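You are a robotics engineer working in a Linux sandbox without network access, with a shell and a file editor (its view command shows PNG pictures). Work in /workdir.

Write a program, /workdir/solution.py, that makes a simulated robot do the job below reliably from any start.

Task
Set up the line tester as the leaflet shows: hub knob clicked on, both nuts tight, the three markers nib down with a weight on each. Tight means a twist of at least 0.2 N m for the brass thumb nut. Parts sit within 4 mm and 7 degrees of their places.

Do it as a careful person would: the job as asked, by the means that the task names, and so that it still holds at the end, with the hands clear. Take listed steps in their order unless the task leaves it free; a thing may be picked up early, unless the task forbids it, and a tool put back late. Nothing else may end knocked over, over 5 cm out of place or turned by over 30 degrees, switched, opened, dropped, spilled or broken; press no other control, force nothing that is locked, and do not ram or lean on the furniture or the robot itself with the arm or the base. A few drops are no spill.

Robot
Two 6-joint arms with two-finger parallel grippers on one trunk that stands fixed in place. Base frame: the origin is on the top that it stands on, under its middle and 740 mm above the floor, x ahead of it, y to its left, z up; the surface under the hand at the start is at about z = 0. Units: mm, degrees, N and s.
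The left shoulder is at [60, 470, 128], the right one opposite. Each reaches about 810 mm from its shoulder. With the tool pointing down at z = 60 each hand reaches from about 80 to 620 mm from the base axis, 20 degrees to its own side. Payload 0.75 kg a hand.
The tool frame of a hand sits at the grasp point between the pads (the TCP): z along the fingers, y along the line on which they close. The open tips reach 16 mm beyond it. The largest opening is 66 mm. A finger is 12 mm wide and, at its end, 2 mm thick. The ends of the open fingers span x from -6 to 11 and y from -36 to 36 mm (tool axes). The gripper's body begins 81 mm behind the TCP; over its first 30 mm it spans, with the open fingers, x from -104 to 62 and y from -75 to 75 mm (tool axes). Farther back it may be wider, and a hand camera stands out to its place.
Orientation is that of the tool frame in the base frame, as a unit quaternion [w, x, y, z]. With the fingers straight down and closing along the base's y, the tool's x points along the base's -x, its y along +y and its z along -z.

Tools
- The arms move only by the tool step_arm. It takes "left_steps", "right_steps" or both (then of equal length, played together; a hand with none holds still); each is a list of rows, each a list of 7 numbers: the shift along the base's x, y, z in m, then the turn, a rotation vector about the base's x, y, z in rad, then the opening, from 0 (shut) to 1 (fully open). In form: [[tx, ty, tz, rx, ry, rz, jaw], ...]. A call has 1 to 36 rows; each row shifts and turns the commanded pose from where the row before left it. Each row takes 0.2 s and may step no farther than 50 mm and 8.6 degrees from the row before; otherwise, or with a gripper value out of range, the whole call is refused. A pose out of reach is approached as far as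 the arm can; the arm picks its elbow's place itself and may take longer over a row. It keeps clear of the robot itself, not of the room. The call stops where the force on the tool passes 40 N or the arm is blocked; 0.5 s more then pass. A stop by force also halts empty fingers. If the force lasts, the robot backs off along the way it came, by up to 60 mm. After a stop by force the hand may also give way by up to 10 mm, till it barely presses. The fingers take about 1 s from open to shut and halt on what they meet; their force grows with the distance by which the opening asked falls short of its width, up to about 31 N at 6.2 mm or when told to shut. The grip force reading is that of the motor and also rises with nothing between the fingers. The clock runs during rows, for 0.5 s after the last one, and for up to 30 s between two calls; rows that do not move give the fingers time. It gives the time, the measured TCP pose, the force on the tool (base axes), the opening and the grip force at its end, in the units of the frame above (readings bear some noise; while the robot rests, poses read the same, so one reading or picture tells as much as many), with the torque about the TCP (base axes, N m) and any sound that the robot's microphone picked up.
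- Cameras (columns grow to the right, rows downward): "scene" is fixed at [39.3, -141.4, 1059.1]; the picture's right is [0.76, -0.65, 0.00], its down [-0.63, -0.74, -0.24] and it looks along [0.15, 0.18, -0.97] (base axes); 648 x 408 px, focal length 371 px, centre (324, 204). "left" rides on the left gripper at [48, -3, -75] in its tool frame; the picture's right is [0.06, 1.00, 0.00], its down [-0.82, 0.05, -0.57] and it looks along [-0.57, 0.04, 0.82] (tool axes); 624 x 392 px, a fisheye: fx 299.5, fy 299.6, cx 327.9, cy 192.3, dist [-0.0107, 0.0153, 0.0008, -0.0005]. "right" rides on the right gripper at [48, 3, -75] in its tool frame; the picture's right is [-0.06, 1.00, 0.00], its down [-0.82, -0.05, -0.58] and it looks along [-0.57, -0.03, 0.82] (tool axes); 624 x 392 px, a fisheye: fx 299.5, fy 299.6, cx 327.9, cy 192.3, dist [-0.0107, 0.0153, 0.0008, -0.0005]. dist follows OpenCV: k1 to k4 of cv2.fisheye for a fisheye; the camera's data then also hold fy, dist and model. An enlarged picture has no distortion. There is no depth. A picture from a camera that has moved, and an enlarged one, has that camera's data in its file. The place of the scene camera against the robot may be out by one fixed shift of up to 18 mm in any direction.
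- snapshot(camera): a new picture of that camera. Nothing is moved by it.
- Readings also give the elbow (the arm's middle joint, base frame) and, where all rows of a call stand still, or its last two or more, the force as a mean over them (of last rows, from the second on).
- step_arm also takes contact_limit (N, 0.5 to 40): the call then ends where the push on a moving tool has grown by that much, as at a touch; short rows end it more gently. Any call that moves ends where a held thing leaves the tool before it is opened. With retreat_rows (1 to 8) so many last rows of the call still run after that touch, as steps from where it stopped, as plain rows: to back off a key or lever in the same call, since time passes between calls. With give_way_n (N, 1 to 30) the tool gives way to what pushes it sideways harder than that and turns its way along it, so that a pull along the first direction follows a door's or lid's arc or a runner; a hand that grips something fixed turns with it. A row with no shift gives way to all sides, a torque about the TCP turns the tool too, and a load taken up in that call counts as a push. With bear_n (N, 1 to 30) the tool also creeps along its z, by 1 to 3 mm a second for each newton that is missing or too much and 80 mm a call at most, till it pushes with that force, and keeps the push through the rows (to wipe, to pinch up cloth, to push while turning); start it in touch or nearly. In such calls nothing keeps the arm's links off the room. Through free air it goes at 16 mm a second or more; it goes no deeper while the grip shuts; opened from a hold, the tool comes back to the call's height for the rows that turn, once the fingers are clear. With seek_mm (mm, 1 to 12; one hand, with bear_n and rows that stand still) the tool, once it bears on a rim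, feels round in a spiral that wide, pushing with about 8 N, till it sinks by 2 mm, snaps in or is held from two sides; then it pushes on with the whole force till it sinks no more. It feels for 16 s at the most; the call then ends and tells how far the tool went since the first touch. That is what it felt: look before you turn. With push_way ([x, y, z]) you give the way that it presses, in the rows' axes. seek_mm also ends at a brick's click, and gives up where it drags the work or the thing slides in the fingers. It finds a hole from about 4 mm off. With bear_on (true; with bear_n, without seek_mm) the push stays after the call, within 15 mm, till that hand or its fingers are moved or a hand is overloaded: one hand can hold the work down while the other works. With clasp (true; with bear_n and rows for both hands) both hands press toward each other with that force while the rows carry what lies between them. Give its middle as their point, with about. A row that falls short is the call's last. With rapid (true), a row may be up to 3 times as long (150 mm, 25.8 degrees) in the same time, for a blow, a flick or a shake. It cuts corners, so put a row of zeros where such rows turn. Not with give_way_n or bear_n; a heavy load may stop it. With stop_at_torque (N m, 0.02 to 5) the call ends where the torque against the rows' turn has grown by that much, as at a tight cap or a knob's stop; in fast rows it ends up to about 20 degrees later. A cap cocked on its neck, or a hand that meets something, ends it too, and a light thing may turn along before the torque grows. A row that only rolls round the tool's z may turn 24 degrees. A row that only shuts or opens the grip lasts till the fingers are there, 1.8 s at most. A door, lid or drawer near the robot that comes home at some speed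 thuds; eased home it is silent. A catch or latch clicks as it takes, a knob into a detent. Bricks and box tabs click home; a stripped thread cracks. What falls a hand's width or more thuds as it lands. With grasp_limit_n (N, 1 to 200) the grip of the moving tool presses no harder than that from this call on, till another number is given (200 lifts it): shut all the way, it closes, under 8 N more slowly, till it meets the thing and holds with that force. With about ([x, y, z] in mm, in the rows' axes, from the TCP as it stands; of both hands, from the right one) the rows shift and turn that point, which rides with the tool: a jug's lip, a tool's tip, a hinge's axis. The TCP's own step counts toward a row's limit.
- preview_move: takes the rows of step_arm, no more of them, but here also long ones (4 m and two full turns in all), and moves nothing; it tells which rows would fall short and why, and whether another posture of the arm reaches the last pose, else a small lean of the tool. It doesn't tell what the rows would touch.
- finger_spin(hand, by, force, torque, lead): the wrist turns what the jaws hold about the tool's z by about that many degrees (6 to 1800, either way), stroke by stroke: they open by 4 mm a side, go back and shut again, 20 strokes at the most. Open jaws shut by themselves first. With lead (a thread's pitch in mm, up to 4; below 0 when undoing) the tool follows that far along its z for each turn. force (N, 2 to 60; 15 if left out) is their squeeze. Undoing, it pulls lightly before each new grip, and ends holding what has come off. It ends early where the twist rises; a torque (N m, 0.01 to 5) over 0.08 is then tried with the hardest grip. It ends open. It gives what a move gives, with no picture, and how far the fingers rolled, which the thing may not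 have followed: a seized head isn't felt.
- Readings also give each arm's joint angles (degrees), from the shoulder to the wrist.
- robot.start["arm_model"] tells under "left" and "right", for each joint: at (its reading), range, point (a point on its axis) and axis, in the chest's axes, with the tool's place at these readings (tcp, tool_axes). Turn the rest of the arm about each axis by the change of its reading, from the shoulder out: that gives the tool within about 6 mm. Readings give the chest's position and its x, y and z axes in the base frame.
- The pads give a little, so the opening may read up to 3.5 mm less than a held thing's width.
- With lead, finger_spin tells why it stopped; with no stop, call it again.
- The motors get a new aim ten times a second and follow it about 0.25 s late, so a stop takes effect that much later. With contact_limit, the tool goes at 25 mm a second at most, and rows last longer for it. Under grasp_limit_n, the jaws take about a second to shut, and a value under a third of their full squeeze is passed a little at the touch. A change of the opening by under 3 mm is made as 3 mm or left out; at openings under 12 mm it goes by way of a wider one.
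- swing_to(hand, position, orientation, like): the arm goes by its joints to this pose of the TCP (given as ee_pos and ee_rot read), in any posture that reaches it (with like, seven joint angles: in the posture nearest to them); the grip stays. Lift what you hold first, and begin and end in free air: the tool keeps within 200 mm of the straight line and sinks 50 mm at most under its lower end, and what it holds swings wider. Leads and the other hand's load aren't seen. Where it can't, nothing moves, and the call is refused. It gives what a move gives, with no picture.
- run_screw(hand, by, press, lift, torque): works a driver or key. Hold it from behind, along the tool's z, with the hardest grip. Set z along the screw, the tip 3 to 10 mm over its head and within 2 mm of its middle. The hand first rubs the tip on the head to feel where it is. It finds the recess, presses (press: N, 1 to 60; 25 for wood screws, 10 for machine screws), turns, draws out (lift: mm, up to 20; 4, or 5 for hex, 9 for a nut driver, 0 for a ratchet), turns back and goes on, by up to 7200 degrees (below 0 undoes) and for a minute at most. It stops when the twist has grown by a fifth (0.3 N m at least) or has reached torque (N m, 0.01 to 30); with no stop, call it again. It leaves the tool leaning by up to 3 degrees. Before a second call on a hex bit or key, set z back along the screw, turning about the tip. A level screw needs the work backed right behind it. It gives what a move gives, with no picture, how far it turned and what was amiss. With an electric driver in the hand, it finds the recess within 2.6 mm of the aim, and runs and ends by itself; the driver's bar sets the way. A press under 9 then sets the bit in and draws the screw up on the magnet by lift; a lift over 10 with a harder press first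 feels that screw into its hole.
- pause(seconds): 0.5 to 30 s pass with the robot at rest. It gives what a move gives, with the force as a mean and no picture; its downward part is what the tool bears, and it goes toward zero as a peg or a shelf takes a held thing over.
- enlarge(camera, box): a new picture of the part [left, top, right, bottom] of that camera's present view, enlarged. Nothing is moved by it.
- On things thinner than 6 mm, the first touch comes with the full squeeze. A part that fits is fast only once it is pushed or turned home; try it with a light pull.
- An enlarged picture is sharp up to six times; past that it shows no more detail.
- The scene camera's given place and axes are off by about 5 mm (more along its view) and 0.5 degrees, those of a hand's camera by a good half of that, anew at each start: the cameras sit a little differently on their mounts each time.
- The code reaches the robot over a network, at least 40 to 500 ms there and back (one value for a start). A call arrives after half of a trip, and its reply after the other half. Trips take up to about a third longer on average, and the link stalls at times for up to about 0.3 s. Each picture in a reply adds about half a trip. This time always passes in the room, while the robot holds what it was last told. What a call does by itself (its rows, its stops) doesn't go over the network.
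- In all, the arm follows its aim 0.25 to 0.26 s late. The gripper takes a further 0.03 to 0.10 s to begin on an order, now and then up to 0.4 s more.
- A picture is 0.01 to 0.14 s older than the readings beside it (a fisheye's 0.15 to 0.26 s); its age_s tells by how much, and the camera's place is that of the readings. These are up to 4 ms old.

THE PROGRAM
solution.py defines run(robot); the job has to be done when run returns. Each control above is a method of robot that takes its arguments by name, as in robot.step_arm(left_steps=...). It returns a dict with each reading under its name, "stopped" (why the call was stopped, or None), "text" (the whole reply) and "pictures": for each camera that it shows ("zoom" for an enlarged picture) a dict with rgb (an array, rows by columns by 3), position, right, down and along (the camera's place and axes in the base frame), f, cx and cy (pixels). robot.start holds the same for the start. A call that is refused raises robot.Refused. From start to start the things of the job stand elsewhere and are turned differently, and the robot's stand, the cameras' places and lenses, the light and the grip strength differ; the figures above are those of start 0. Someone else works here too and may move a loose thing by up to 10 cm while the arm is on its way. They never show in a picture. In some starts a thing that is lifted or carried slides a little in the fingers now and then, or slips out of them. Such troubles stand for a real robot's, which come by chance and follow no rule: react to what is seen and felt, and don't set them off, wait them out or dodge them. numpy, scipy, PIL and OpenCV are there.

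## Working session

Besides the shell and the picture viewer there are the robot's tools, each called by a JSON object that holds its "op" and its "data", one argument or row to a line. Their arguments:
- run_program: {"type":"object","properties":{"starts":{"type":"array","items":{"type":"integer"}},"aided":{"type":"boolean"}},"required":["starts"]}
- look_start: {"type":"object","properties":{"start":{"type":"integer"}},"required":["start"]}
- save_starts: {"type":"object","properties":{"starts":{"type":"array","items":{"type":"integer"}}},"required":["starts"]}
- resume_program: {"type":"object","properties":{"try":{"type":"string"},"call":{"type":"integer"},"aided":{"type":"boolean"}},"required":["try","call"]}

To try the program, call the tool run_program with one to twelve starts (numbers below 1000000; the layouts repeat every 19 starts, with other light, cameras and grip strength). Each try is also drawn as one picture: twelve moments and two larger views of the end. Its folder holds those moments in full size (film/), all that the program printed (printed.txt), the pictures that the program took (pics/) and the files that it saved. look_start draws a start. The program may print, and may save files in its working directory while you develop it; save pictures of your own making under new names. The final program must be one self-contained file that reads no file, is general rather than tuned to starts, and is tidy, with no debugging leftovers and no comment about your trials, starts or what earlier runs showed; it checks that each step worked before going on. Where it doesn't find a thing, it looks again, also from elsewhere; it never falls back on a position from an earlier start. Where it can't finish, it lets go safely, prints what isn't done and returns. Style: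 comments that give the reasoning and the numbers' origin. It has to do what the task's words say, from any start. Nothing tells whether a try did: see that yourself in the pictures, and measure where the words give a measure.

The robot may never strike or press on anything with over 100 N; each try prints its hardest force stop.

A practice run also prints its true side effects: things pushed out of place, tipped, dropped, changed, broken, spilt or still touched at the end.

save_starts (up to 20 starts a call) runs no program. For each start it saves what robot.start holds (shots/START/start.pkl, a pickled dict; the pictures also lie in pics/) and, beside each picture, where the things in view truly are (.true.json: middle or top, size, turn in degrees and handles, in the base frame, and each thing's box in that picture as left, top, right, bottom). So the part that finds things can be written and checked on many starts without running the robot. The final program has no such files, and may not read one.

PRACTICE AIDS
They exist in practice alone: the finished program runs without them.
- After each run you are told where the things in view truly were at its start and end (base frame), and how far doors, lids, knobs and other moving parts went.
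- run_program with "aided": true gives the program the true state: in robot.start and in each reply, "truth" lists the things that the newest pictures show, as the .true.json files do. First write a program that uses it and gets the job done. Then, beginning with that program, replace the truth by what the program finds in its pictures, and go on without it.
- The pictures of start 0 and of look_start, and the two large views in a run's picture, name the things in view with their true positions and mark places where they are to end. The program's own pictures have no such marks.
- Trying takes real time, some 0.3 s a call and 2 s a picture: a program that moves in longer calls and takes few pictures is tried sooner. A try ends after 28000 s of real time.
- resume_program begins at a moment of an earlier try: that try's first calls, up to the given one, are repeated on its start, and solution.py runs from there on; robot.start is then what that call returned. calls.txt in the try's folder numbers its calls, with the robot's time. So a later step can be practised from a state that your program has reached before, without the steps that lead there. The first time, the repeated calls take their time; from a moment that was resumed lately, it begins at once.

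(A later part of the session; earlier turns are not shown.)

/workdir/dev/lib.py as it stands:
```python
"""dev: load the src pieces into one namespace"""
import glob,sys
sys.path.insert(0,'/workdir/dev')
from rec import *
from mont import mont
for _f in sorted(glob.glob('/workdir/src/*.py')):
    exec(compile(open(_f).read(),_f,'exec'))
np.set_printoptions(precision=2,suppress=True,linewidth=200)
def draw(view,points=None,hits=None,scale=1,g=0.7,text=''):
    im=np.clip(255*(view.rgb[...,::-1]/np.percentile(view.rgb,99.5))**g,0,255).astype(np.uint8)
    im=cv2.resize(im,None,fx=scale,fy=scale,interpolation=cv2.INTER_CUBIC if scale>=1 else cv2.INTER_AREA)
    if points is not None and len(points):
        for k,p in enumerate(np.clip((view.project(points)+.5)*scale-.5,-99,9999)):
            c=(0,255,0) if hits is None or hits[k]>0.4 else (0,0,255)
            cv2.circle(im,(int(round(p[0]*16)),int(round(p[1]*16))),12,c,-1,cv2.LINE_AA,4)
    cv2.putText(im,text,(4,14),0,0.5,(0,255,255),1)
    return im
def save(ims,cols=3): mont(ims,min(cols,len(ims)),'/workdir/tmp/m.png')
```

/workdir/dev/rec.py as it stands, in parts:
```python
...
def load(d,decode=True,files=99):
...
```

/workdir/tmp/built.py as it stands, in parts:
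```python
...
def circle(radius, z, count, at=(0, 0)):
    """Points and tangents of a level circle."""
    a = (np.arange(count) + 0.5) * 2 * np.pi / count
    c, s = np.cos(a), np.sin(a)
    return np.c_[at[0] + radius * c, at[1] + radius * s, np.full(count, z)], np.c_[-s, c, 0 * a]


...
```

View /workdir/tmp/m.png

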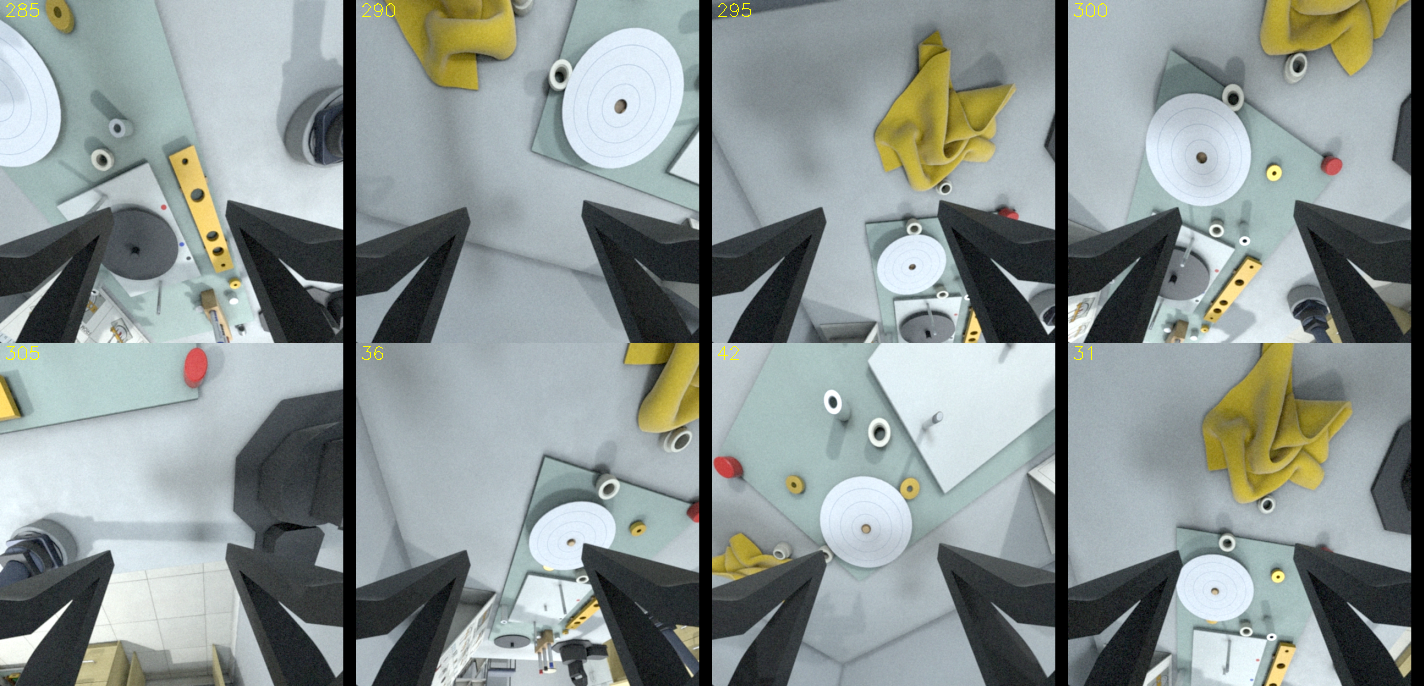

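```bash
cd /workdir && cat > tmp/w.py <<'E'
import json,numpy as np,cv2
def ground(f,u,v):
    j=json.load(open(f)); d=np.array(j['along'])+(u-j['cx'])/j['f']*np.array(j['right'])+(v-j['cy'])/j['f']*np.array(j['down']); p=np.array(j['position']); return (p-d*p[2]/d[2]).round()
P='runs/034_start45/pics/'
for u,v in ((0,17),(125,0)): print(ground(P+'331_zoom.json',u/.55,v/.55))
for u,v in ((0,145),(50,222)): print(ground(P+'331_zoom.json',u/.55,v/.55))
for u,v in ((0,218),(100,245),(230,275)): print(ground(P+'326_zoom.json',u/.55,v/.55))
ims=[]
for s in range(19):
    im=cv2.imread(f'shots/{s}/pics/000_scene.png'); j=json.load(open(f'shots/{s}/pics/000_scene.json'))
    im=np.clip(255*(im/np.percentile(im,99.5))**.7,0,255).astype(np.uint8)
    R=np.array([j['right'],j['down'],j['along']])
    for a,b in (((-60,-760),(720,-760)),((720,-760),(720,760)),((720,760),(-60,760))):
        for t in np.linspace(0,1,25):
            p=R@(np.r_[np.array(a)*(1-t)+np.array(b)*t,0]-j['position'])
            if p[2]>50: cv2.circle(im,(int(j['cx']+j['f']*p[0]/p[2]),int(j['cy']+j['f']*p[1]/p[2])),2,(0,0,255),-1)
    im=cv2.resize(im,(380,240),interpolation=cv2.INTER_AREA); cv2.putText(im,str(s),(4,16),0,.6,(0,255,255),2); ims.append(im)
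ims.append(0*im)
cv2.imwrite('tmp/m.png',np.vstack([np.hstack(ims[k:k+4]) for k in range(0,20,4)]))
E
python3 tmp/w.py
```

```text
[ 646. -599.    0.]
[ 485. -599.    0.]
[ 740. -462.    0.]
[ 731. -303.    0.]
[ 732. -591.    0.]
[ 742. -390.    0.]
[741. -38.   0.]
```

View /workdir/tmp/m.png

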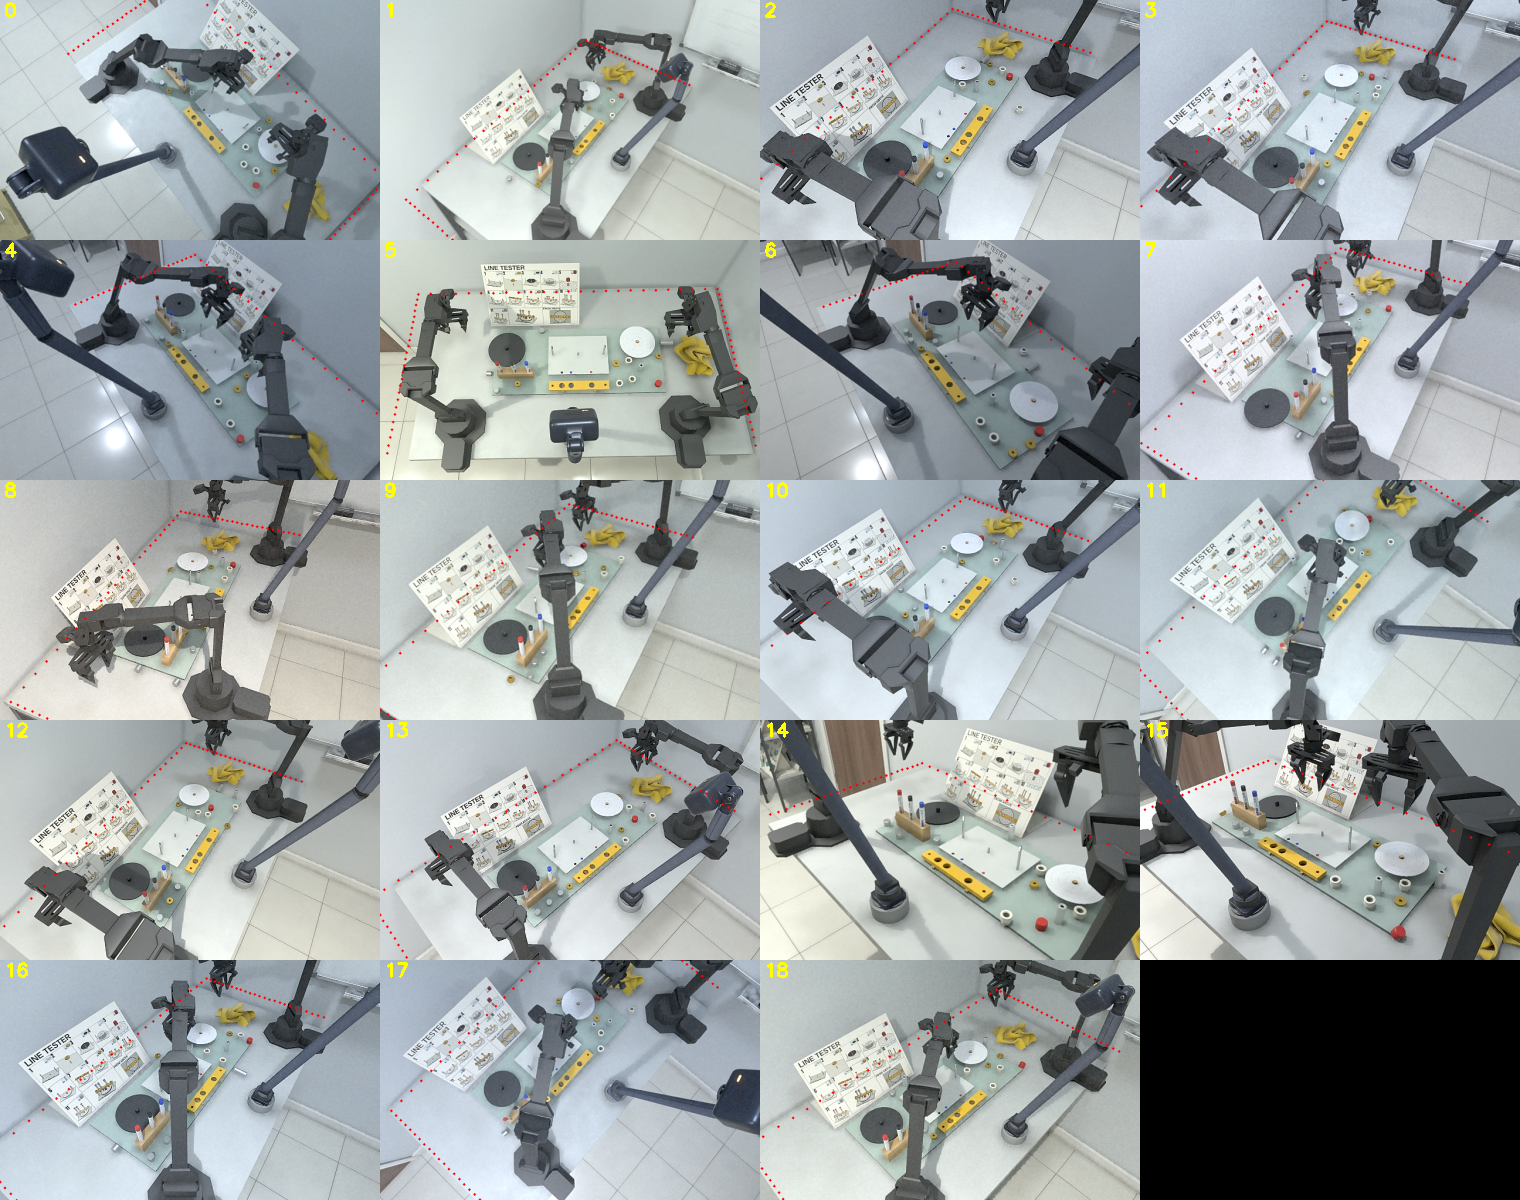

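```bash
cd /workdir && cat src/40_arm.py; cat dev/late.py dev/devsol.py dev/resume.py dev/plan0.py
```

```text
# ---------------------------------------------------------------------------
# The arm: kinematics, what its readings truly mean, and its moves.
# ---------------------------------------------------------------------------

UPPER_ARM, FOREARM, HAND = np.array([59.55, 0, 300]), 300.0, 199.7  # from robot.start['arm_model']


class Kinematics:
    """Waist, shoulder, elbow, forearm roll, wrist pitch and tool roll, signed as on the right arm."""

    def __init__(self, start, side):
        model = start['arm_model'][side]
        self.shoulder = np.round(np.add(start['chest position'], model['point'][1]))
        self.signs = np.array([1, 0, 0, 1, 0, 1]) * (np.sign(model['axis'][0][2]) - 1) + 1
        self.limits = np.sort(np.delete(model['range'], 2, axis=0) * self.signs[:, None]) * DEG

    def from_reading(self, degrees):
        return np.delete(degrees, 2) * self.signs * DEG

    def to_reading(self, q):
        return np.insert(q * self.signs / DEG, 2, 0).tolist()

    def chain(self, q, longer=(0, 0)):
        """Elbow, wrist and tool pose."""
        R = rz(q[0]) @ ry(q[1])
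        elbow = self.shoulder + R @ (UPPER_ARM + longer[0] * Z)
        R = R @ ry(q[2])
        wrist = elbow + R[:, 2] * (FOREARM + longer[1])
        R = R @ rz(q[3]) @ ry(q[4]) @ rz(q[5])
        return elbow, wrist, pose(wrist + R[:, 2] * HAND, R)

    def forward(self, q):
        return self.chain(q)[2]

    def inverse(self, T, near=None):
        """Joint angles for a tool pose, or None out of reach. The wrist bends down, or as in near."""
        wrist = T[:3, 3] - T[:3, 2] * HAND - self.shoulder
        upper, crook = np.hypot(UPPER_ARM[0], UPPER_ARM[2]), np.arctan2(UPPER_ARM[0], UPPER_ARM[2])
        cosine = (wrist @ wrist - upper ** 2 - FOREARM ** 2) / (2 * upper * FOREARM)
        if abs(cosine) > 1:
            return None
        waist, elbow = np.arctan2(wrist[1], wrist[0]), np.arccos(cosine)
        lean = (np.arctan2(np.hypot(wrist[0], wrist[1]), wrist[2])
                - np.arctan2(FOREARM * np.sin(elbow), upper + FOREARM * cosine))
        M = (rz(waist) @ ry(lean + elbow)).T @ T[:3, :3]
        q = np.array([waist, lean - crook, elbow + crook, np.arctan2(M[1, 2], M[0, 2]),
                      np.arccos(np.clip(M[2, 2], -1, 1)), np.arctan2(M[2, 1], -M[2, 0])])
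        if near is not None and near[4] < 0:
            q = q * [1, 1, 1, 1, -1, 1] + np.pi * np.array([0, 0, 0, 1, 0, 1])
        return q if near is None else near + (q - near + np.pi) % (2 * np.pi) - np.pi

    def room(self, q):
        """Degrees to the nearest joint stop, to a straight elbow or to a straight wrist."""
        if q is None:
            return -99.0
        stops = min((q - self.limits[:, 0]).min(), (self.limits[:, 1] - q).min())
        return min(stops / DEG, (q[2] / DEG - 24) * 0.6, abs(q[4]) / DEG - 14)


class Calibration:
    """Where the tool truly is for a given reading: a Kalman filter fed by the hand's camera.

    The state: six joint offsets, the sag of shoulder, elbow and wrist, two link lengths, the
    arm's place against the tester, the tool's seat on the wrist, and a local rest that is
    forgotten as the arm moves on.
    """

    LOCAL = np.r_[[0.7] * 3, [0.15 * DEG] * 3]
    DOUBT = np.r_[[2.5 * DEG] * 6, [0.7 * DEG] * 3, 3, 3, 12, 12, 2, [1] * 3, [0.4 * DEG] * 3, LOCAL]

    def __init__(self, kinematics):
        self.kinematics, self.where = kinematics, None
        self.state, self.covariance = np.zeros(len(self.DOUBT)), np.diag(self.DOUBT ** 2)

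    def lasting_state(self):
        return np.r_[self.state[:20], np.zeros(6)]

    def true_pose(self, q, state=None):
        s = self.state if state is None else state
        sag = s[6:9] * [np.sin(q[1] + 0.2) + 0.6 * np.sin(q[1] + q[2]), np.sin(q[1] + q[2]),
                        np.cos(q[1] + q[2]) * np.sin(q[4]) + np.sin(q[1] + q[2]) * np.cos(q[3]) * np.cos(q[4])]
        T = self.kinematics.chain(q + s[:6] + [0, sag[0], sag[1], 0, sag[2], 0], s[9:11])[2]
        T = pose(s[11:14]) @ T @ pose(s[14:17], rot(s[17:20]))
        return twist(s[20:], T[:3, 3]) @ T

    def joints_for(self, T, near=None, rounds=3):
        """The joint readings at which the tool truly has this pose, or None out of reach."""
        aim = T
        for _ in range(rounds):
            q = self.kinematics.inverse(aim, near)
            if q is None:
                return None
            aim = aim @ inv(self.true_pose(q)) @ T
        return self.kinematics.inverse(aim, q)

    def move_to(self, q):
        kept = 1.0 if self.where is None else np.exp(-length((q - self.where) * [1, 1, 1, 0.5, 0.5, 0.3]) / 0.6)
        scale = np.r_[np.ones(20), np.full(6, kept)]
        self.state, self.where = self.state * scale, q
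        self.covariance = self.covariance * np.outer(scale, scale)
        self.covariance[20:, 20:] += np.diag(self.LOCAL ** 2) * (1.03 - kept ** 2)

    def rates(self, q):
        T = self.true_pose(q)
        return np.array([difference(self.true_pose(q, self.state + step), T) / step.max()
                         for step in np.diag(self.DOUBT * 1e-3)]).T

    def doubt(self, q):
        """The expected error of the tool's pose, as the freedom of a fit."""
        H = self.rates(q)
        return np.linalg.cholesky(H @ self.covariance @ H.T).T

    def learn(self, q, seen, spread):
        before = self.state
        spread = spread + np.diag(np.r_[[0.1] * 3, [0.02 * DEG] * 3] ** 2)
        for _ in range(3):
            H = self.rates(q)
            gain = self.covariance @ H.T @ np.linalg.inv(H @ self.covariance @ H.T + spread)
            self.state = before + gain @ (difference(seen, self.true_pose(q)) + H @ (self.state - before))
        rest = np.eye(len(before)) - gain @ H
        self.covariance = rest @ self.covariance @ rest.T + gain @ spread @ gain.T


class Lens:
    """Turns a wanted field of view into the box that enlarge takes."""

    def __init__(self, picture):
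        self.focal = np.array([picture['f'], picture.get('fy', picture['f'])])
        self.centre = np.array([picture['cx'], picture['cy']])
        self.size = np.array(np.shape(picture['rgb'])[1::-1])
        self.fisheye = picture.get('model') == 'fisheye'

    def box(self, direction, half):
        """A flat box about a direction in the camera's axes; the picture comes back taller."""
        middle = direction[:2] / max(direction[2], 0.2 * length(direction))
        flat = middle + np.array([[-half, 0], [0, 0], [half, 0]])
        if self.fisheye:
            radius = np.linalg.norm(flat, axis=1, keepdims=True) + 1e-9
            flat = flat * np.arctan(radius) / radius
        pixels = flat * self.focal + self.centre
        row = np.clip((pixels[:, 1].min() + pixels[:, 1].max()) / 2, 1, self.size[1] - 1)
        left = np.clip(pixels[0, 0], 0, self.size[0] - 40)
        right = np.clip(pixels[2, 0], left + 40, self.size[0])
        return [int(round(v)) for v in (left, row - 1, right, row + 1)]
"""resume a plain run: the first NDONE steps are taken as done"""
import sys; sys.path.insert(0,'/workdir/dev')
import instr, lib
def run(robot):
    def begin(s):
        B=s.bench; B.look_for_tester()
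        for y,c in zip(lib.HOLES,('blue','red','grey')): B.dots[y,c]+=1
        s.steps=s.leaflet()
        for st in s.steps[:NDONE]:
            st.part=st.kind.at(s.seat(st)); st.part.mounted=True; B.parts.append(st.part)
        B.survey(); instr.checkpoint(s,str(NDONE))
    robot.start['pictures']={c:robot.snapshot(camera=c)['pictures'][c] for c in ('left','right')}
    robot.start.setdefault('arm_model',lib.pickle.load(open('/workdir/shots/0/start.pkl','rb'))['arm_model'])
    rb=instr.install(robot); lib.Job.begin=begin; lib.run(rb)
import sys; sys.path.insert(0,'/workdir/dev')
import instr, lib, time, resource
def run(robot):
    lib.run(instr.install(robot)); instr.log('cpu',time.process_time(),'MB',resource.getrusage(0).ru_maxrss//1000)
import sys; sys.path.insert(0,'/workdir/dev')
import instr, lib
def run(robot):
    rb=instr.install(robot); job=instr.restore('/workdir/runs/CK.pkl')
    for h in job.bench.hands: h.read(robot.start)
    lib.Job.__init__=lambda s,r: s.__dict__.update(job.__dict__); lib.Job.begin=lambda s: None; lib.run(rb)
"""offline: plan the whole job from survey checkpoints"""
import sys; sys.path.insert(0,'/workdir/dev')
from instr import *
from multiprocessing import Pool
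def go(d):
    job=restore(d+'/ck_0.pkl'); B=job.bench; P=job.fitter.planner; job.steps=job.leaflet(); out=[]
    for st in job.steps:
        seat=job.seat(st); loose=[p for p in B.parts if p.kind is st.kind and not p.mounted]
        if not loose: part=st.kind.at(seat); B.parts.append(part); out.append('none')
        else:
          part=min(loose,key=lambda p:length(p.centre-seat[:3,3])); s=part.name.split()[-1][:4]+':'
          if part.kind is CARD: s+='%.0f'%P.card_leg(part,seat)[0]
          else:
            for _ in range(5):
                for sl in (0,2,4):
                    c,*leg=P.first_leg(part,seat,st.depth+20,sl)
                    if c<np.inf: break
                    s+='~'
                if c==np.inf: s+='FAIL'; break
                s+='%s%d/%d(%.0f)'%(leg[0].side[0],angle(leg[1][:3,2],-Z)/DEG+.5,180.5-tilt(leg[2]),c); part.T=leg[3]
                if leg[3] is seat: break
          out.append(s)
        part.T=seat; part.mounted=True; st.part=part
    return d[5:]+' '+' '.join(out)
if __name__=='__main__':
    for r in Pool(2).imap(go,sys.argv[1:]): print(r)
```

```bash
cd /workdir && cat > tmp/w.py <<'E'
import json,numpy as np,cv2,glob
for s in range(19):
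    try:
        t=json.load(open(f'shots/{s}/pics/000_scene.true.json')); t=t if isinstance(t,list) else t['things']
        print(s,[x.get('middle') for x in t if 'bridge' in x['name'] or 'card' in x['name']],end='; ')
    except Exception as e: print(s,'-',end='; ')
ims=[]
for s in (1,13,12,8):
    im=cv2.imread(f'shots/{s}/pics/000_scene.png'); j=json.load(open(f'shots/{s}/pics/000_scene.json'))
    im=cv2.resize(im,None,fx=1.25,fy=1.25,interpolation=cv2.INTER_CUBIC)
    R=np.array([j['right'],j['down'],j['along']])
    for y,c in ((-700,(0,255,0)),(-760,(0,0,255)),(-820,(255,0,0))):
      for a,b in (((-60,y),(740,y)),((740,y),(740,760))):
        for t in np.linspace(0,1,15):
            p=R@(np.r_[np.array(a)*(1-t)+np.array(b)*t,0]-j['position'])
            if p[2]>50: cv2.circle(im,(int(1.25*(j['cx']+j['f']*p[0]/p[2])),int(1.25*(j['cy']+j['f']*p[1]/p[2]))),1,c,-1)
    cv2.putText(im,str(s),(4,16),0,.6,(0,255,255),2); ims.append(im)
cv2.imwrite('tmp/m.png',np.vstack([np.hstack(ims[k:k+2]) for k in range(0,4,2)]))
E
python3 tmp/w.py
```

```text
0 [None, None]; 1 [None, None]; 2 [None, None]; 3 [None, None]; 4 [None, None]; 5 [None, None]; 6 [None, None]; 7 -; 8 [None, None]; 9 [None, None]; 10 [None, None]; 11 [None, None]; 12 [None, None]; 13 [None, None]; 14 [None, None]; 15 [None, None]; 16 [None, None]; 17 [None, None]; 18 [None, None]; 
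```

View /workdir/tmp/m.png

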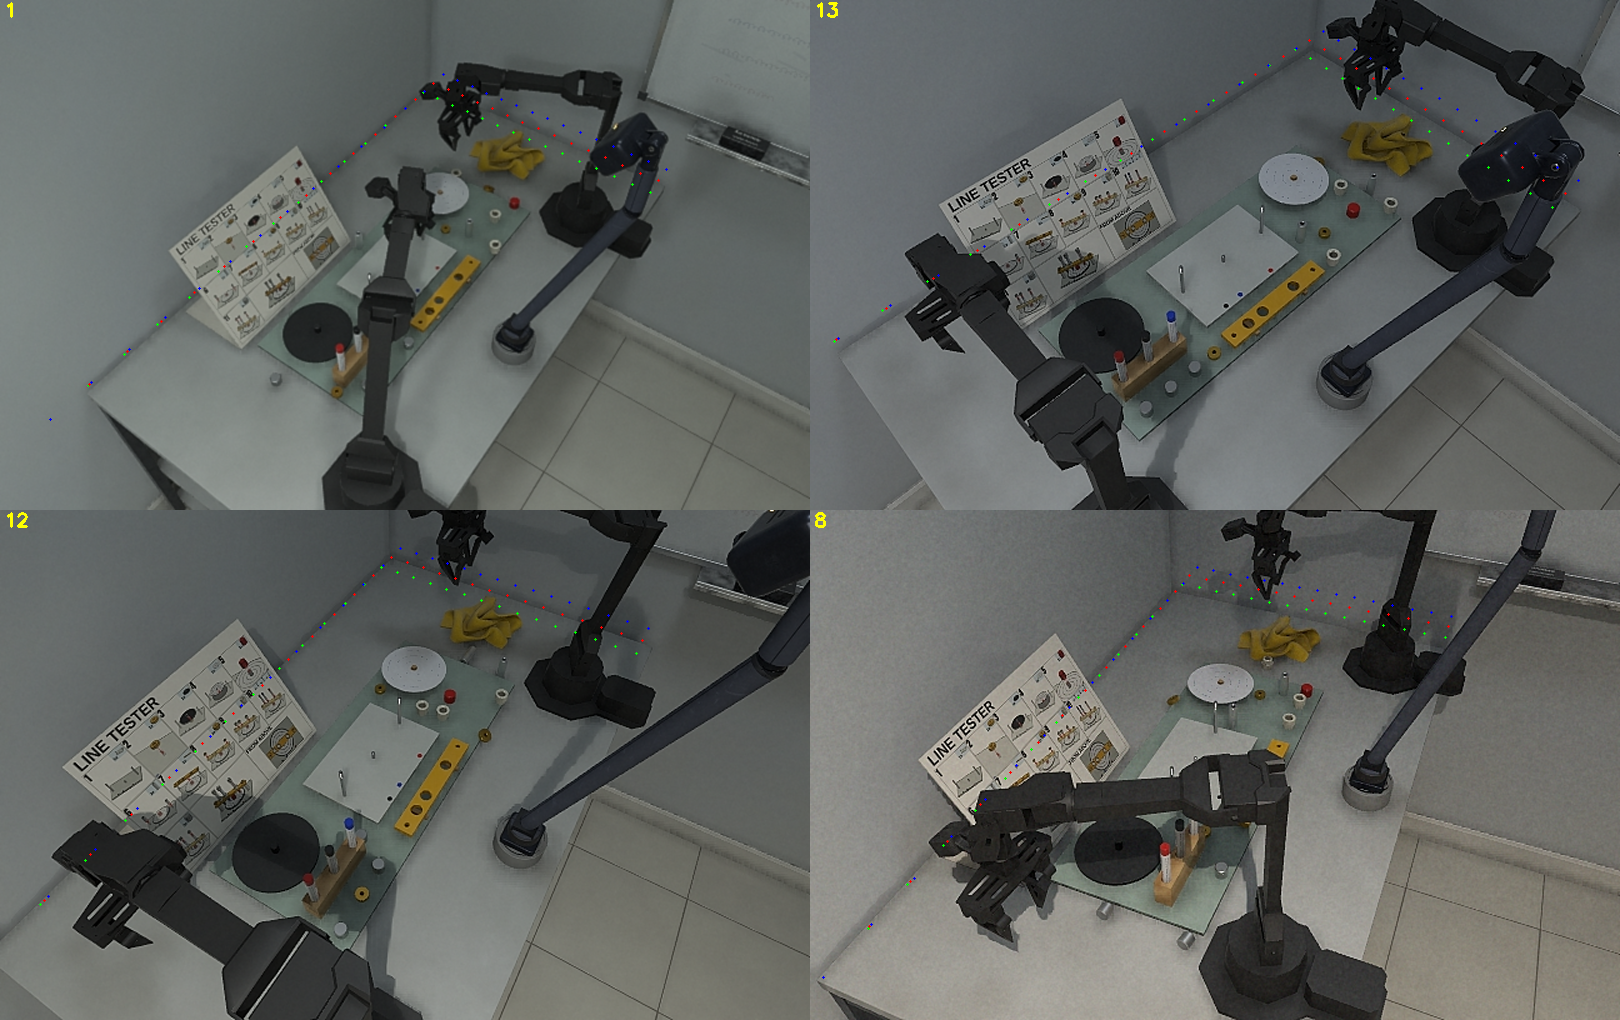

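```bash
cd /workdir && cp -r src tmp/src_ctx9 && sed -n 1,268p src/10_geometry.py; cat dev/instr.py
```

```text
import collections
import contextlib
import copy
import functools
import itertools
import re

import cv2
import numpy as np
from scipy import ndimage
from scipy.spatial import ConvexHull
from scipy.spatial.transform import Rotation

# ---------------------------------------------------------------------------
# Poses and shapes. Lengths are in mm, angles in radians; a pose is a 4 x 4 matrix.
# ---------------------------------------------------------------------------

DEG = np.pi / 180
X, Y, Z = np.eye(3)
# An edge is given as points and tangents. A tangent's length is its boldness: how much it counts.
FAINT = 0.35  # for edges that show less than half of the time, such as the crease of a bevel


def unit(v):
    return v / (np.linalg.norm(v, axis=-1, keepdims=True) + 1e-12)


def length(v):
    return float(np.linalg.norm(v))


def rot(vector):
    return cv2.Rodrigues(np.asarray(vector, float))[0]


def ry(a):
    c, s = np.cos(a), np.sin(a)
    return np.array([[c, 0, s], [0, 1, 0], [-s, 0, c]])


def rz(a):
    c, s = np.cos(a), np.sin(a)
    return np.array([[c, -s, 0], [s, c, 0], [0, 0, 1]])


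def rotvec(matrix):
    return Rotation.from_matrix(matrix).as_rotvec()


def pose(position=(0, 0, 0), axes=None):
    T = np.eye(4)
    T[:3, 3] = position
    if axes is not None:
        T[:3, :3] = axes
    return T


def shift(x=0, y=0, z=0):
    return pose((x, y, z))


def turn(vector):
    return pose(axes=rot(vector))


def inv(T):
    return pose(-T[:3, :3].T @ T[:3, 3], T[:3, :3].T)


def apply(T, points):
    return np.asarray(points, float) @ T[:3, :3].T + T[:3, 3]


def twist(motion, about):
    """The rigid motion that turns by motion[3:] about a point and shifts by motion[:3]."""
    R = rot(motion[3:])
    return pose(about + motion[:3] - R @ about, R)


def difference(A, B):
    """Shift and rotation vector that lead from pose B to pose A."""
    return np.r_[A[:3, 3] - B[:3, 3], rotvec(A[:3, :3] @ B[:3, :3].T)]


def between(A, B, share):
    return twist(difference(B, A) * share, A[:3, 3]) @ A


def angle(a, b):
    return float(np.arccos(np.clip(unit(a) @ unit(b), -1, 1)))


def align(a, b):
    """The least rotation that takes direction a to direction b."""
    axis = np.cross(a, b)
    if length(axis) < 1e-9:
        axis = np.cross(a, X if abs(a[0]) < 0.9 else Y)
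    return rot(unit(axis) * angle(a, b))


def circle(radius, z, count, at=(0, 0)):
    """Points and tangents of a level circle."""
    a = (np.arange(count) + 0.5) * 2 * np.pi / count
    c, s = np.cos(a), np.sin(a)
    return np.c_[at[0] + radius * c, at[1] + radius * s, np.full(count, z)], np.c_[-s, c, 0 * a]


def line(a, b, step):
    """Points and tangents of a straight edge, without its very ends."""
    count = int(np.clip(length(b - a) / step, 1, 70))
    share = (np.arange(count)[:, None] + 0.7) / (count + 0.4)
    return a + share * (b - a), np.tile(unit(b - a), (count, 1))


def ring_count(radius, step):
    return int(np.clip(2 * np.pi * radius / step, 12, 120))


class Box:
    def __init__(self, low, high, seen=True):
        self.low, self.high, self.seen = np.array(low, float), np.array(high, float), seen
        self.hulls = [np.array(list(itertools.product(*zip(low, high))), float)]

    def edges(self, eye, step):
        """The rim of the top face; the foot lies in its own shadow and is left out."""
        if not self.seen:
            return []
        (x0, y0, _), (x1, y1, z) = self.low, self.high
        corners = np.array([[x0, y0, z], [x1, y0, z], [x1, y1, z], [x0, y1, z]])
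        return [line(corners[k - 1], corners[k], step) for k in range(4)]

    def distance(self, points):
        beyond = np.maximum(self.low - points, points - self.high)
        return np.linalg.norm(np.maximum(beyond, 0), axis=1) + np.minimum(beyond.max(1), 0)


class Drum:
    """An upright cylinder whose rims may be bevelled. A polished side mirrors the bench, and hardly shows."""

    def __init__(self, radius, foot, top, bevel=(0, 0), at=(0, 0), seen=True, foot_seen=True, side=1.0):
        self.radius, self.foot, self.top, self.bevel = radius, foot, top, bevel
        self.at, self.seen, self.foot_seen, self.side = np.array(at, float), seen, foot_seen, side
        self.hulls = [np.vstack([circle(radius - 0.1, z, 14 if radius < 60 else 28, at)[0]
                                 for z in (foot + bevel[0], top - bevel[1])])]

    def edges(self, eye, step):
        """Rims that border a face turned to the eye, and the two lines of the outline."""
        if not self.seen:
            return []
        r, found = self.radius, []
        ends = [(self.top, 1, self.bevel[1])] + [(self.foot, -1, self.bevel[0])] * self.foot_seen
        for z, up, bevel in ends:
            rims = [(r, z, (0, up), (1, 0))] if not bevel else [
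                (r - bevel, z, (0, up), (1, up)), (r, z - up * bevel, (1, up), (1, 0))]
            for radius, height, *normals in rims:
                points, tangents = circle(radius, height, ring_count(radius, step), self.at)
                sight = eye - points
                outward = sight[:, 0] * tangents[:, 1] - sight[:, 1] * tangents[:, 0]
                inner, outer = (a * outward + b * sight[:, 2] > 0 for a, b in normals)
                boldness = np.where(inner, 1, self.side) if height == z else np.where(inner & outer, FAINT, self.side)
                found.append((points[inner | outer], (tangents * boldness[:, None])[inner | outer]))
        toward = eye[:2] - self.at
        if length(toward) > 1.1 * r:
            for side in (-1, 1):
                a = np.arctan2(toward[1], toward[0]) + side * np.arccos(r / length(toward))
                xy = self.at + r * np.array([np.cos(a), np.sin(a)])
                points, tangents = line(np.r_[xy, self.foot + self.bevel[0]], np.r_[xy, self.top - self.bevel[1]],
                                        step * length(eye - np.r_[xy, self.top]) / length(toward))
                found.append((points, tangents * self.side))
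        return found

    def distance(self, points):
        out = np.hypot(*(points[:, :2] - self.at).T) - self.radius
        over = np.maximum(self.foot - points[:, 2], points[:, 2] - self.top)
        return np.hypot(np.maximum(out, 0), np.maximum(over, 0)) + np.minimum(np.maximum(out, over), 0)


class Hull:
    """A convex solid that is only ever in the way: its edges are not looked for."""

    def __init__(self, corners):
        self.hulls = [np.array(corners, float)]
        self.faces = ConvexHull(self.hulls[0]).equations

    def edges(self, eye, step):
        return []

    def distance(self, points):
        return (points @ self.faces[:, :3].T + self.faces[:, 3]).max(1)


class Mark:
    """A circle on a face that looks up (1) or down (-1): a hole's mouth, or a printed dot."""

    hulls = []

    def __init__(self, radius, z, up=1, bevel=0, at=(0, 0)):
        self.radius, self.z, self.up, self.bevel, self.at = radius, z, up, bevel, np.array(at, float)

    def edges(self, eye, step):
        steep = unit(eye - np.r_[self.at, self.z])[2] * self.up
        count = ring_count(self.radius, step)
        found = [circle(self.radius + self.bevel, self.z, count, self.at)] if steep > 0.15 else []
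        # The inner rim of a 45 degree bevel shows all round only from more than 45 degrees.
        if self.bevel and steep > 0.72:
            found.append(circle(self.radius, self.z - self.up * self.bevel, count, self.at))
        return found


class Body:
    """A rigid thing: its shapes in its own frame, and where it is believed to be."""

    def __init__(self, shapes, T=None):
        self.shapes, self.T = shapes, np.eye(4) if T is None else T
        self.solids = [shape for shape in shapes if shape.hulls]
        self.planes = [np.unique(ConvexHull(shape.hulls[0]).equations.round(5), axis=0) for shape in self.solids]
        self.corners = np.vstack([shape.hulls[0] for shape in self.solids])
        self.middle = (self.corners.min(0) + self.corners.max(0)) / 2
        self.size = np.linalg.norm(self.corners - self.middle, axis=1).max()

    @property
    def centre(self):
        return apply(self.T, self.middle)

    def at(self, T):
        """The same thing in another place."""
        twin = copy.copy(self)
        twin.T = T
        return twin

    def edges(self, eye, apart):
        """Points on the edges that face the eye, a given angle apart, and their tangents."""
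        eye = apply(inv(self.T), eye)
        step = max(length(eye - self.middle), 60) * apart
        points, tangents = [np.zeros((0, 3))], [np.zeros((0, 3))]
        for shape in self.shapes:
            found = shape.edges(eye, step)
            if found:
                p, t = map(np.vstack, zip(*found))
                free = np.ones(len(p), bool)
                for solid, planes in zip(self.solids, self.planes):
                    if solid is not shape:
                        free &= ~blocked(planes, p, eye, 0.3 if shape.hulls else 3)
                points.append(p[free])
                tangents.append(t[free])
        return apply(self.T, np.vstack(points)), np.vstack(tangents) @ self.T[:3, :3].T

    def hides(self, points, eye, margin=0):
        back = inv(self.T)
        points, eye = apply(back, points), apply(back, eye)
        return np.any([blocked(planes - [0, 0, 0, margin], points, eye, 2 + 2 * margin)
                       for planes in self.planes], axis=0)

    def distance(self, points):
        local = apply(inv(self.T), points)
        return np.min([shape.distance(local) for shape in self.solids], axis=0)


def blocked(planes, points, eye, skip):
    """Whether a convex solid stands between each point and the eye, the first mm left aside."""
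    sight = eye - points
    reach = np.linalg.norm(sight, axis=1)
    slope = (sight / reach[:, None]) @ planes[:, :3].T
    slope[np.abs(slope) < 1e-9] = 1e-9
    cut = -(points @ planes[:, :3].T + planes[:, 3]) / slope
    enters = np.where(slope < 0, cut, skip).max(1, initial=skip)
    leaves = np.minimum(np.where(slope > 0, cut, 1e9).min(1, initial=1e9), reach)
    return leaves > enters + 0.2
"""dev only: logging wrappers + checkpoints"""
import sys; sys.path.insert(0,'/workdir/dev')
from lib import *
import lib, mytrace as tr, os, re
log,wrap=tr.log,tr.wrap
S=np.array([1,1,1,1/DEG,1/DEG,1/DEG]); G={}
def f(v): return '['+' '.join('%.1f'%x for x in v)+']'
def tilt(T): return angle(T[:3,2],Z)/DEG
def vs_truth(part):
    B=G['bench']; off=np.array([359,-30 if B.frame[1,3]<20 else 70,0]); c=apply(inv(B.frame),part.centre)+off
    m=[(length(c-t['centre']),i,t) for i,t in enumerate(G.get('truth') or []) if part.name.split()[-1] in t['name']]
    s='%s rig%s t%.1f'%(part.name,f(c-off),tilt(part.T))
    if m and min(m)[0]<150: t=min(m)[2]; s+=' (err%s true t%d)'%(f(c-t['centre']),t['tilt'])
    return s
def brief(ps): return '; '.join('%s %s t%d e%d'%(p.name.split()[-1][:4],str(np.round(apply(inv(G['bench'].frame),p.centre)).astype(int).tolist()).replace(' ',''),tilt(p.T)+.5,p.evidence) for p in ps)
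def extra(text): return ' | '.join(l for l in text.split('\n') if l and not re.match(r'(time|stops so far|left_|right_|chest|\w+ joints allow)',l))[:400]
def install(robot):
    rb=tr.Tr.rb=Rec(robot); put=rb._put
    def _put(name,k,r,dt):
        if isinstance(r,dict):
            if r.get('pictures'): G['truth']=r.get('truth')
            if name in('step_arm','finger_spin','swing_to') and extra(r['text']): log('   TEXT',name,extra(r['text']))
        elif isinstance(r,str): log('   ',name,r[:200])
        put(name,k,r,dt)
    rb._put=_put
    if G.get('done'): return rb
    G['done']=1
    wrap(Bench,'__init__',lambda r,b,s,*a: G.update(bench=s))
    def reg(r,b,s,v,d): log('   reg',r and '%.2f/%d'%(r.share,r.count),f(apply(v.T@inv(b),d[0])-d[0]),f(difference(v.T,b)[3:]/DEG))
    wrap(Bench,'register',reg,lambda s,v,d:v.T)
    wrap(Bench,'route',lambda r,b,s,h,g: r[1]>0 and log('   route',h.side,len(r[0]),'short',round(r[1],1)))
    wrap(Hand,'follow',lambda r,b,s,*a,**k: tr.Tr.rb.note('ctl',(s.side,s.wanted,s.heading,s.trim,s.q)))
    wrap(Hand,'approach',lambda r,b,s,*a,**k: log('     appr',f(r*S)))
    wrap(Hand,'glide',lambda r,b,s,T,*a,**k: log('     glide',f(difference(s.T,T)*S),'F',f(r[s.side+'_wrist_force'])))
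    wrap(Hand,'set_jaw',lambda r,b,s,o: log('     jaw',o,s.width,r[s.side+'_grip_force']))
    wrap(Hand,'find_own_fingers',lambda r,b,s: log('   fingers',r,f(difference(inv(s.given_mount)@s.mount,np.eye(4))*S)))
    def vi(r,b,s,p): s.call=tr.Tr.rb.n
    wrap(View,'__init__',vi)
    wrap(Bench,'find_tester',lambda r,b,s,v: log('tester',r,r and f(s.frame[:3,3])))
    def fp(r,b,s,views,kinds,area,seldom=False,suspect=None):
        near=suspect and (suspect.name,suspect.T,suspect.evidence)
        if views is not G.get('views'): G['views']=views; tr.Tr.rb.note('survey',(s.frame,[(v.call,v.T,[(b.size,b.T) for b in v.screens]) for v in views],near,[(p.name,p.T,p.mounted) for p in s.parts[:b]]))
        if r: log('  found',len(r),brief(r[:4]) if near is not None or len(kinds)<3 else '')
    wrap(Bench,"identify",lambda r,b,s,v,a: log('PARTS',brief([p for p in s.parts if not p.mounted]),'| missing',[k.name for k in FLAT+SMALL if s.missing(k)]))
    wrap(Bench,'inspect',None,lambda s,p: log(' inspect',brief([p])))
    wrap(Bench,'find_parts',fp,lambda s,*a,**k:len(s.parts))
    fit0=lib.refit
    def fitp(part,view,*a,**k):
        r=fit0(part,view,*a,**k); G['fit']=(r,[view],part.T); return r
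    lib.refit=fitp
    wrap(Fitter,'watch_card',lambda r,b,s,h,*a,**k: log('  watch',keep('w',h.part),'w',h.width,'moved',f(h.hold[:3,3]-b[:3,3]),f(difference(h.hold,b)[3:]/DEG),vs_truth(h.part)),lambda s,h,*a,**k:h.hold)
    wrap(Fitter,'lower',lambda r,b,s,h,t,d,p: log('  lower',r,f(apply(h.T,p)-apply(t,p)),'calls',tr.Tr.rb.n-b),lambda *a:tr.Tr.rb.n)
    wrap(Job,'mount',lambda r,b,s,st: (log('MOUNTED',st.kind.name),checkpoint(s,str(s.steps.index(st)+1))),lambda s,st: log('STEP',s.steps.index(st)+1,st.kind.name))
    def keep(tag,part):
        r,views,T=G['fit']; v=views[-1]; p,t=visible_edges(v,[part.at(T)],G['bench'].things(part),5,.7); tr.Tr.rb.note('fit',(v.call,v.T,p,t,tag,T)); return '%.2f/%d'%(r.share,r.count)
    wrap(Fitter,'measure',lambda r,b,s,h,p,*a,**k: log('  measure',keep('m',p),'moved',f(p.centre-b),vs_truth(p)),lambda s,h,p,*a,**k:p.centre)
    wrap(Fitter,'measure_hold',lambda r,b,s,h,*a,**k: log('  hold',keep('h',h.part),'w',h.width,'moved',f(apply(h.hold@inv(b),PAD)-PAD),f(difference(h.hold,b)[3:]/DEG),vs_truth(h.part)),lambda s,h,*a,**k:h.hold)
    def leg(r,b,s,p,seat,*a,**k):
        log(' leg',p.name,'cost %.1f'%r[0],*([r[1].side,'alpha %d'%(angle(r[2][:3,2],-Z)/DEG+.5),'tool tilt %d'%(180.5-tilt(r[3])),'seat' if r[4] is seat else 'via %s t%d'%(f(apply(inv(s.bench.frame),r[4][:3,3])),tilt(r[4]))] if len(r)>1 else []))
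    wrap(Planner,'first_leg',leg)
    wrap(Fitter,'put',lambda r,b,s,h,*a,**k: log('  put','tool tilt %d'%(180.5-tilt(h.T)),'q',np.round(h.q/DEG).astype(int)))
    wrap(Fitter,'card_has_sunk',lambda r,b,s,w,c,k: log('  sunk',r,vs_truth(c)))
    wrap(Bench,'confirm',lambda r,b,s,p,*a: log('  confirm',r,int(p.evidence),vs_truth(p)))
    wrap(Bench,'follow_plate',lambda r,b,s: log('   plate %.2f/%d'%(r.share,r.count),f(difference(r.motion@b,s.frame)[[0,1,5]]*S[[0,1,5]]),'MOVED' if b is not s.plate.T else ''),lambda s:s.plate.T)
    def leans():
        t=G.get('truth') or []; b=[x for x in t if 'bridge' in x['name']]; W=[x for x in t if 'weight' in x['name'] and x['centre'][2]>150]
        return ' '.join('%s t%d'%(np.array(x['centre']).astype(int),x['tilt']) for x in b+W)
    wrap(Job,'shows_on_seat',lambda r,b,s,st,p: log('  LEAN',r,f((p.T-s.seat(st))[:3,3]),'|',leans()))
    wrap(Fitter,'straighten',lambda r,b,s,h,l: log('  STRAIGHTEN',f(l),'went',f((h.T@h.hold-h.source)[:3,3])))
    wrap(Job,'begin',lambda r,b,s: checkpoint(s,'0'))
    wrap(Job,'review',lambda r,b,s,w: log('REVIEW',[bool(x.part) for x in s.steps[-3:]]))
    wrap(Job,'recover',None,lambda s,st: log('RECOVER'))
    wrap(Hand,'roll',lambda r,b,s,t,*a,**k: log('     roll %.0f'%(t/DEG),r,'twist %.2f'%s.twist,'foot',f((inv(G['bench'].frame)@s.T@s.hold)[:3,3])))
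    wrap(Trouble,'__init__',lambda r,b,s,*a: log('TROUBLE',*a))
    return rb
NAMES={k.name:k for k in FLAT+SMALL}
class P(pickle.Pickler):
    def persistent_id(s,o):
        if isinstance(o,Rec): return 'robot'
        if o is tr.Tr.rb.Refused: return 'refused'
        if isinstance(o,Kind) and o.kind is o: return o.name
class U(pickle.Unpickler):
    def persistent_load(s,k): return tr.Tr.rb if k=='robot' else getattr(tr.Tr.rb,'Refused',Trouble) if k=='refused' else NAMES[k]
def checkpoint(job,tag):
    with open('ck_%s.pkl'%tag,'wb') as fh: P(fh).dump(job)
    log('CHECKPOINT',tag)
def restore(path):
    job=U(open(path,'rb')).load(); G['bench']=job.bench
    for p in job.bench.parts:
        for k,v in p.kind.__dict__.items():
            if k not in('T','mounted','evidence'): setattr(p,k,v)
    import types; b=Bench.__new__(Bench); getattr(Bench.__init__,'__wrapped__',Bench.__init__)(b,types.SimpleNamespace(start=pickle.load(open('/workdir/shots/0/start.pkl','rb')))); job.bench.furniture=b.furniture
    B=job.bench; B.__dict__.setdefault('feared',[]); job.fitter.planner.__dict__.setdefault('failed',[])
    return job
```

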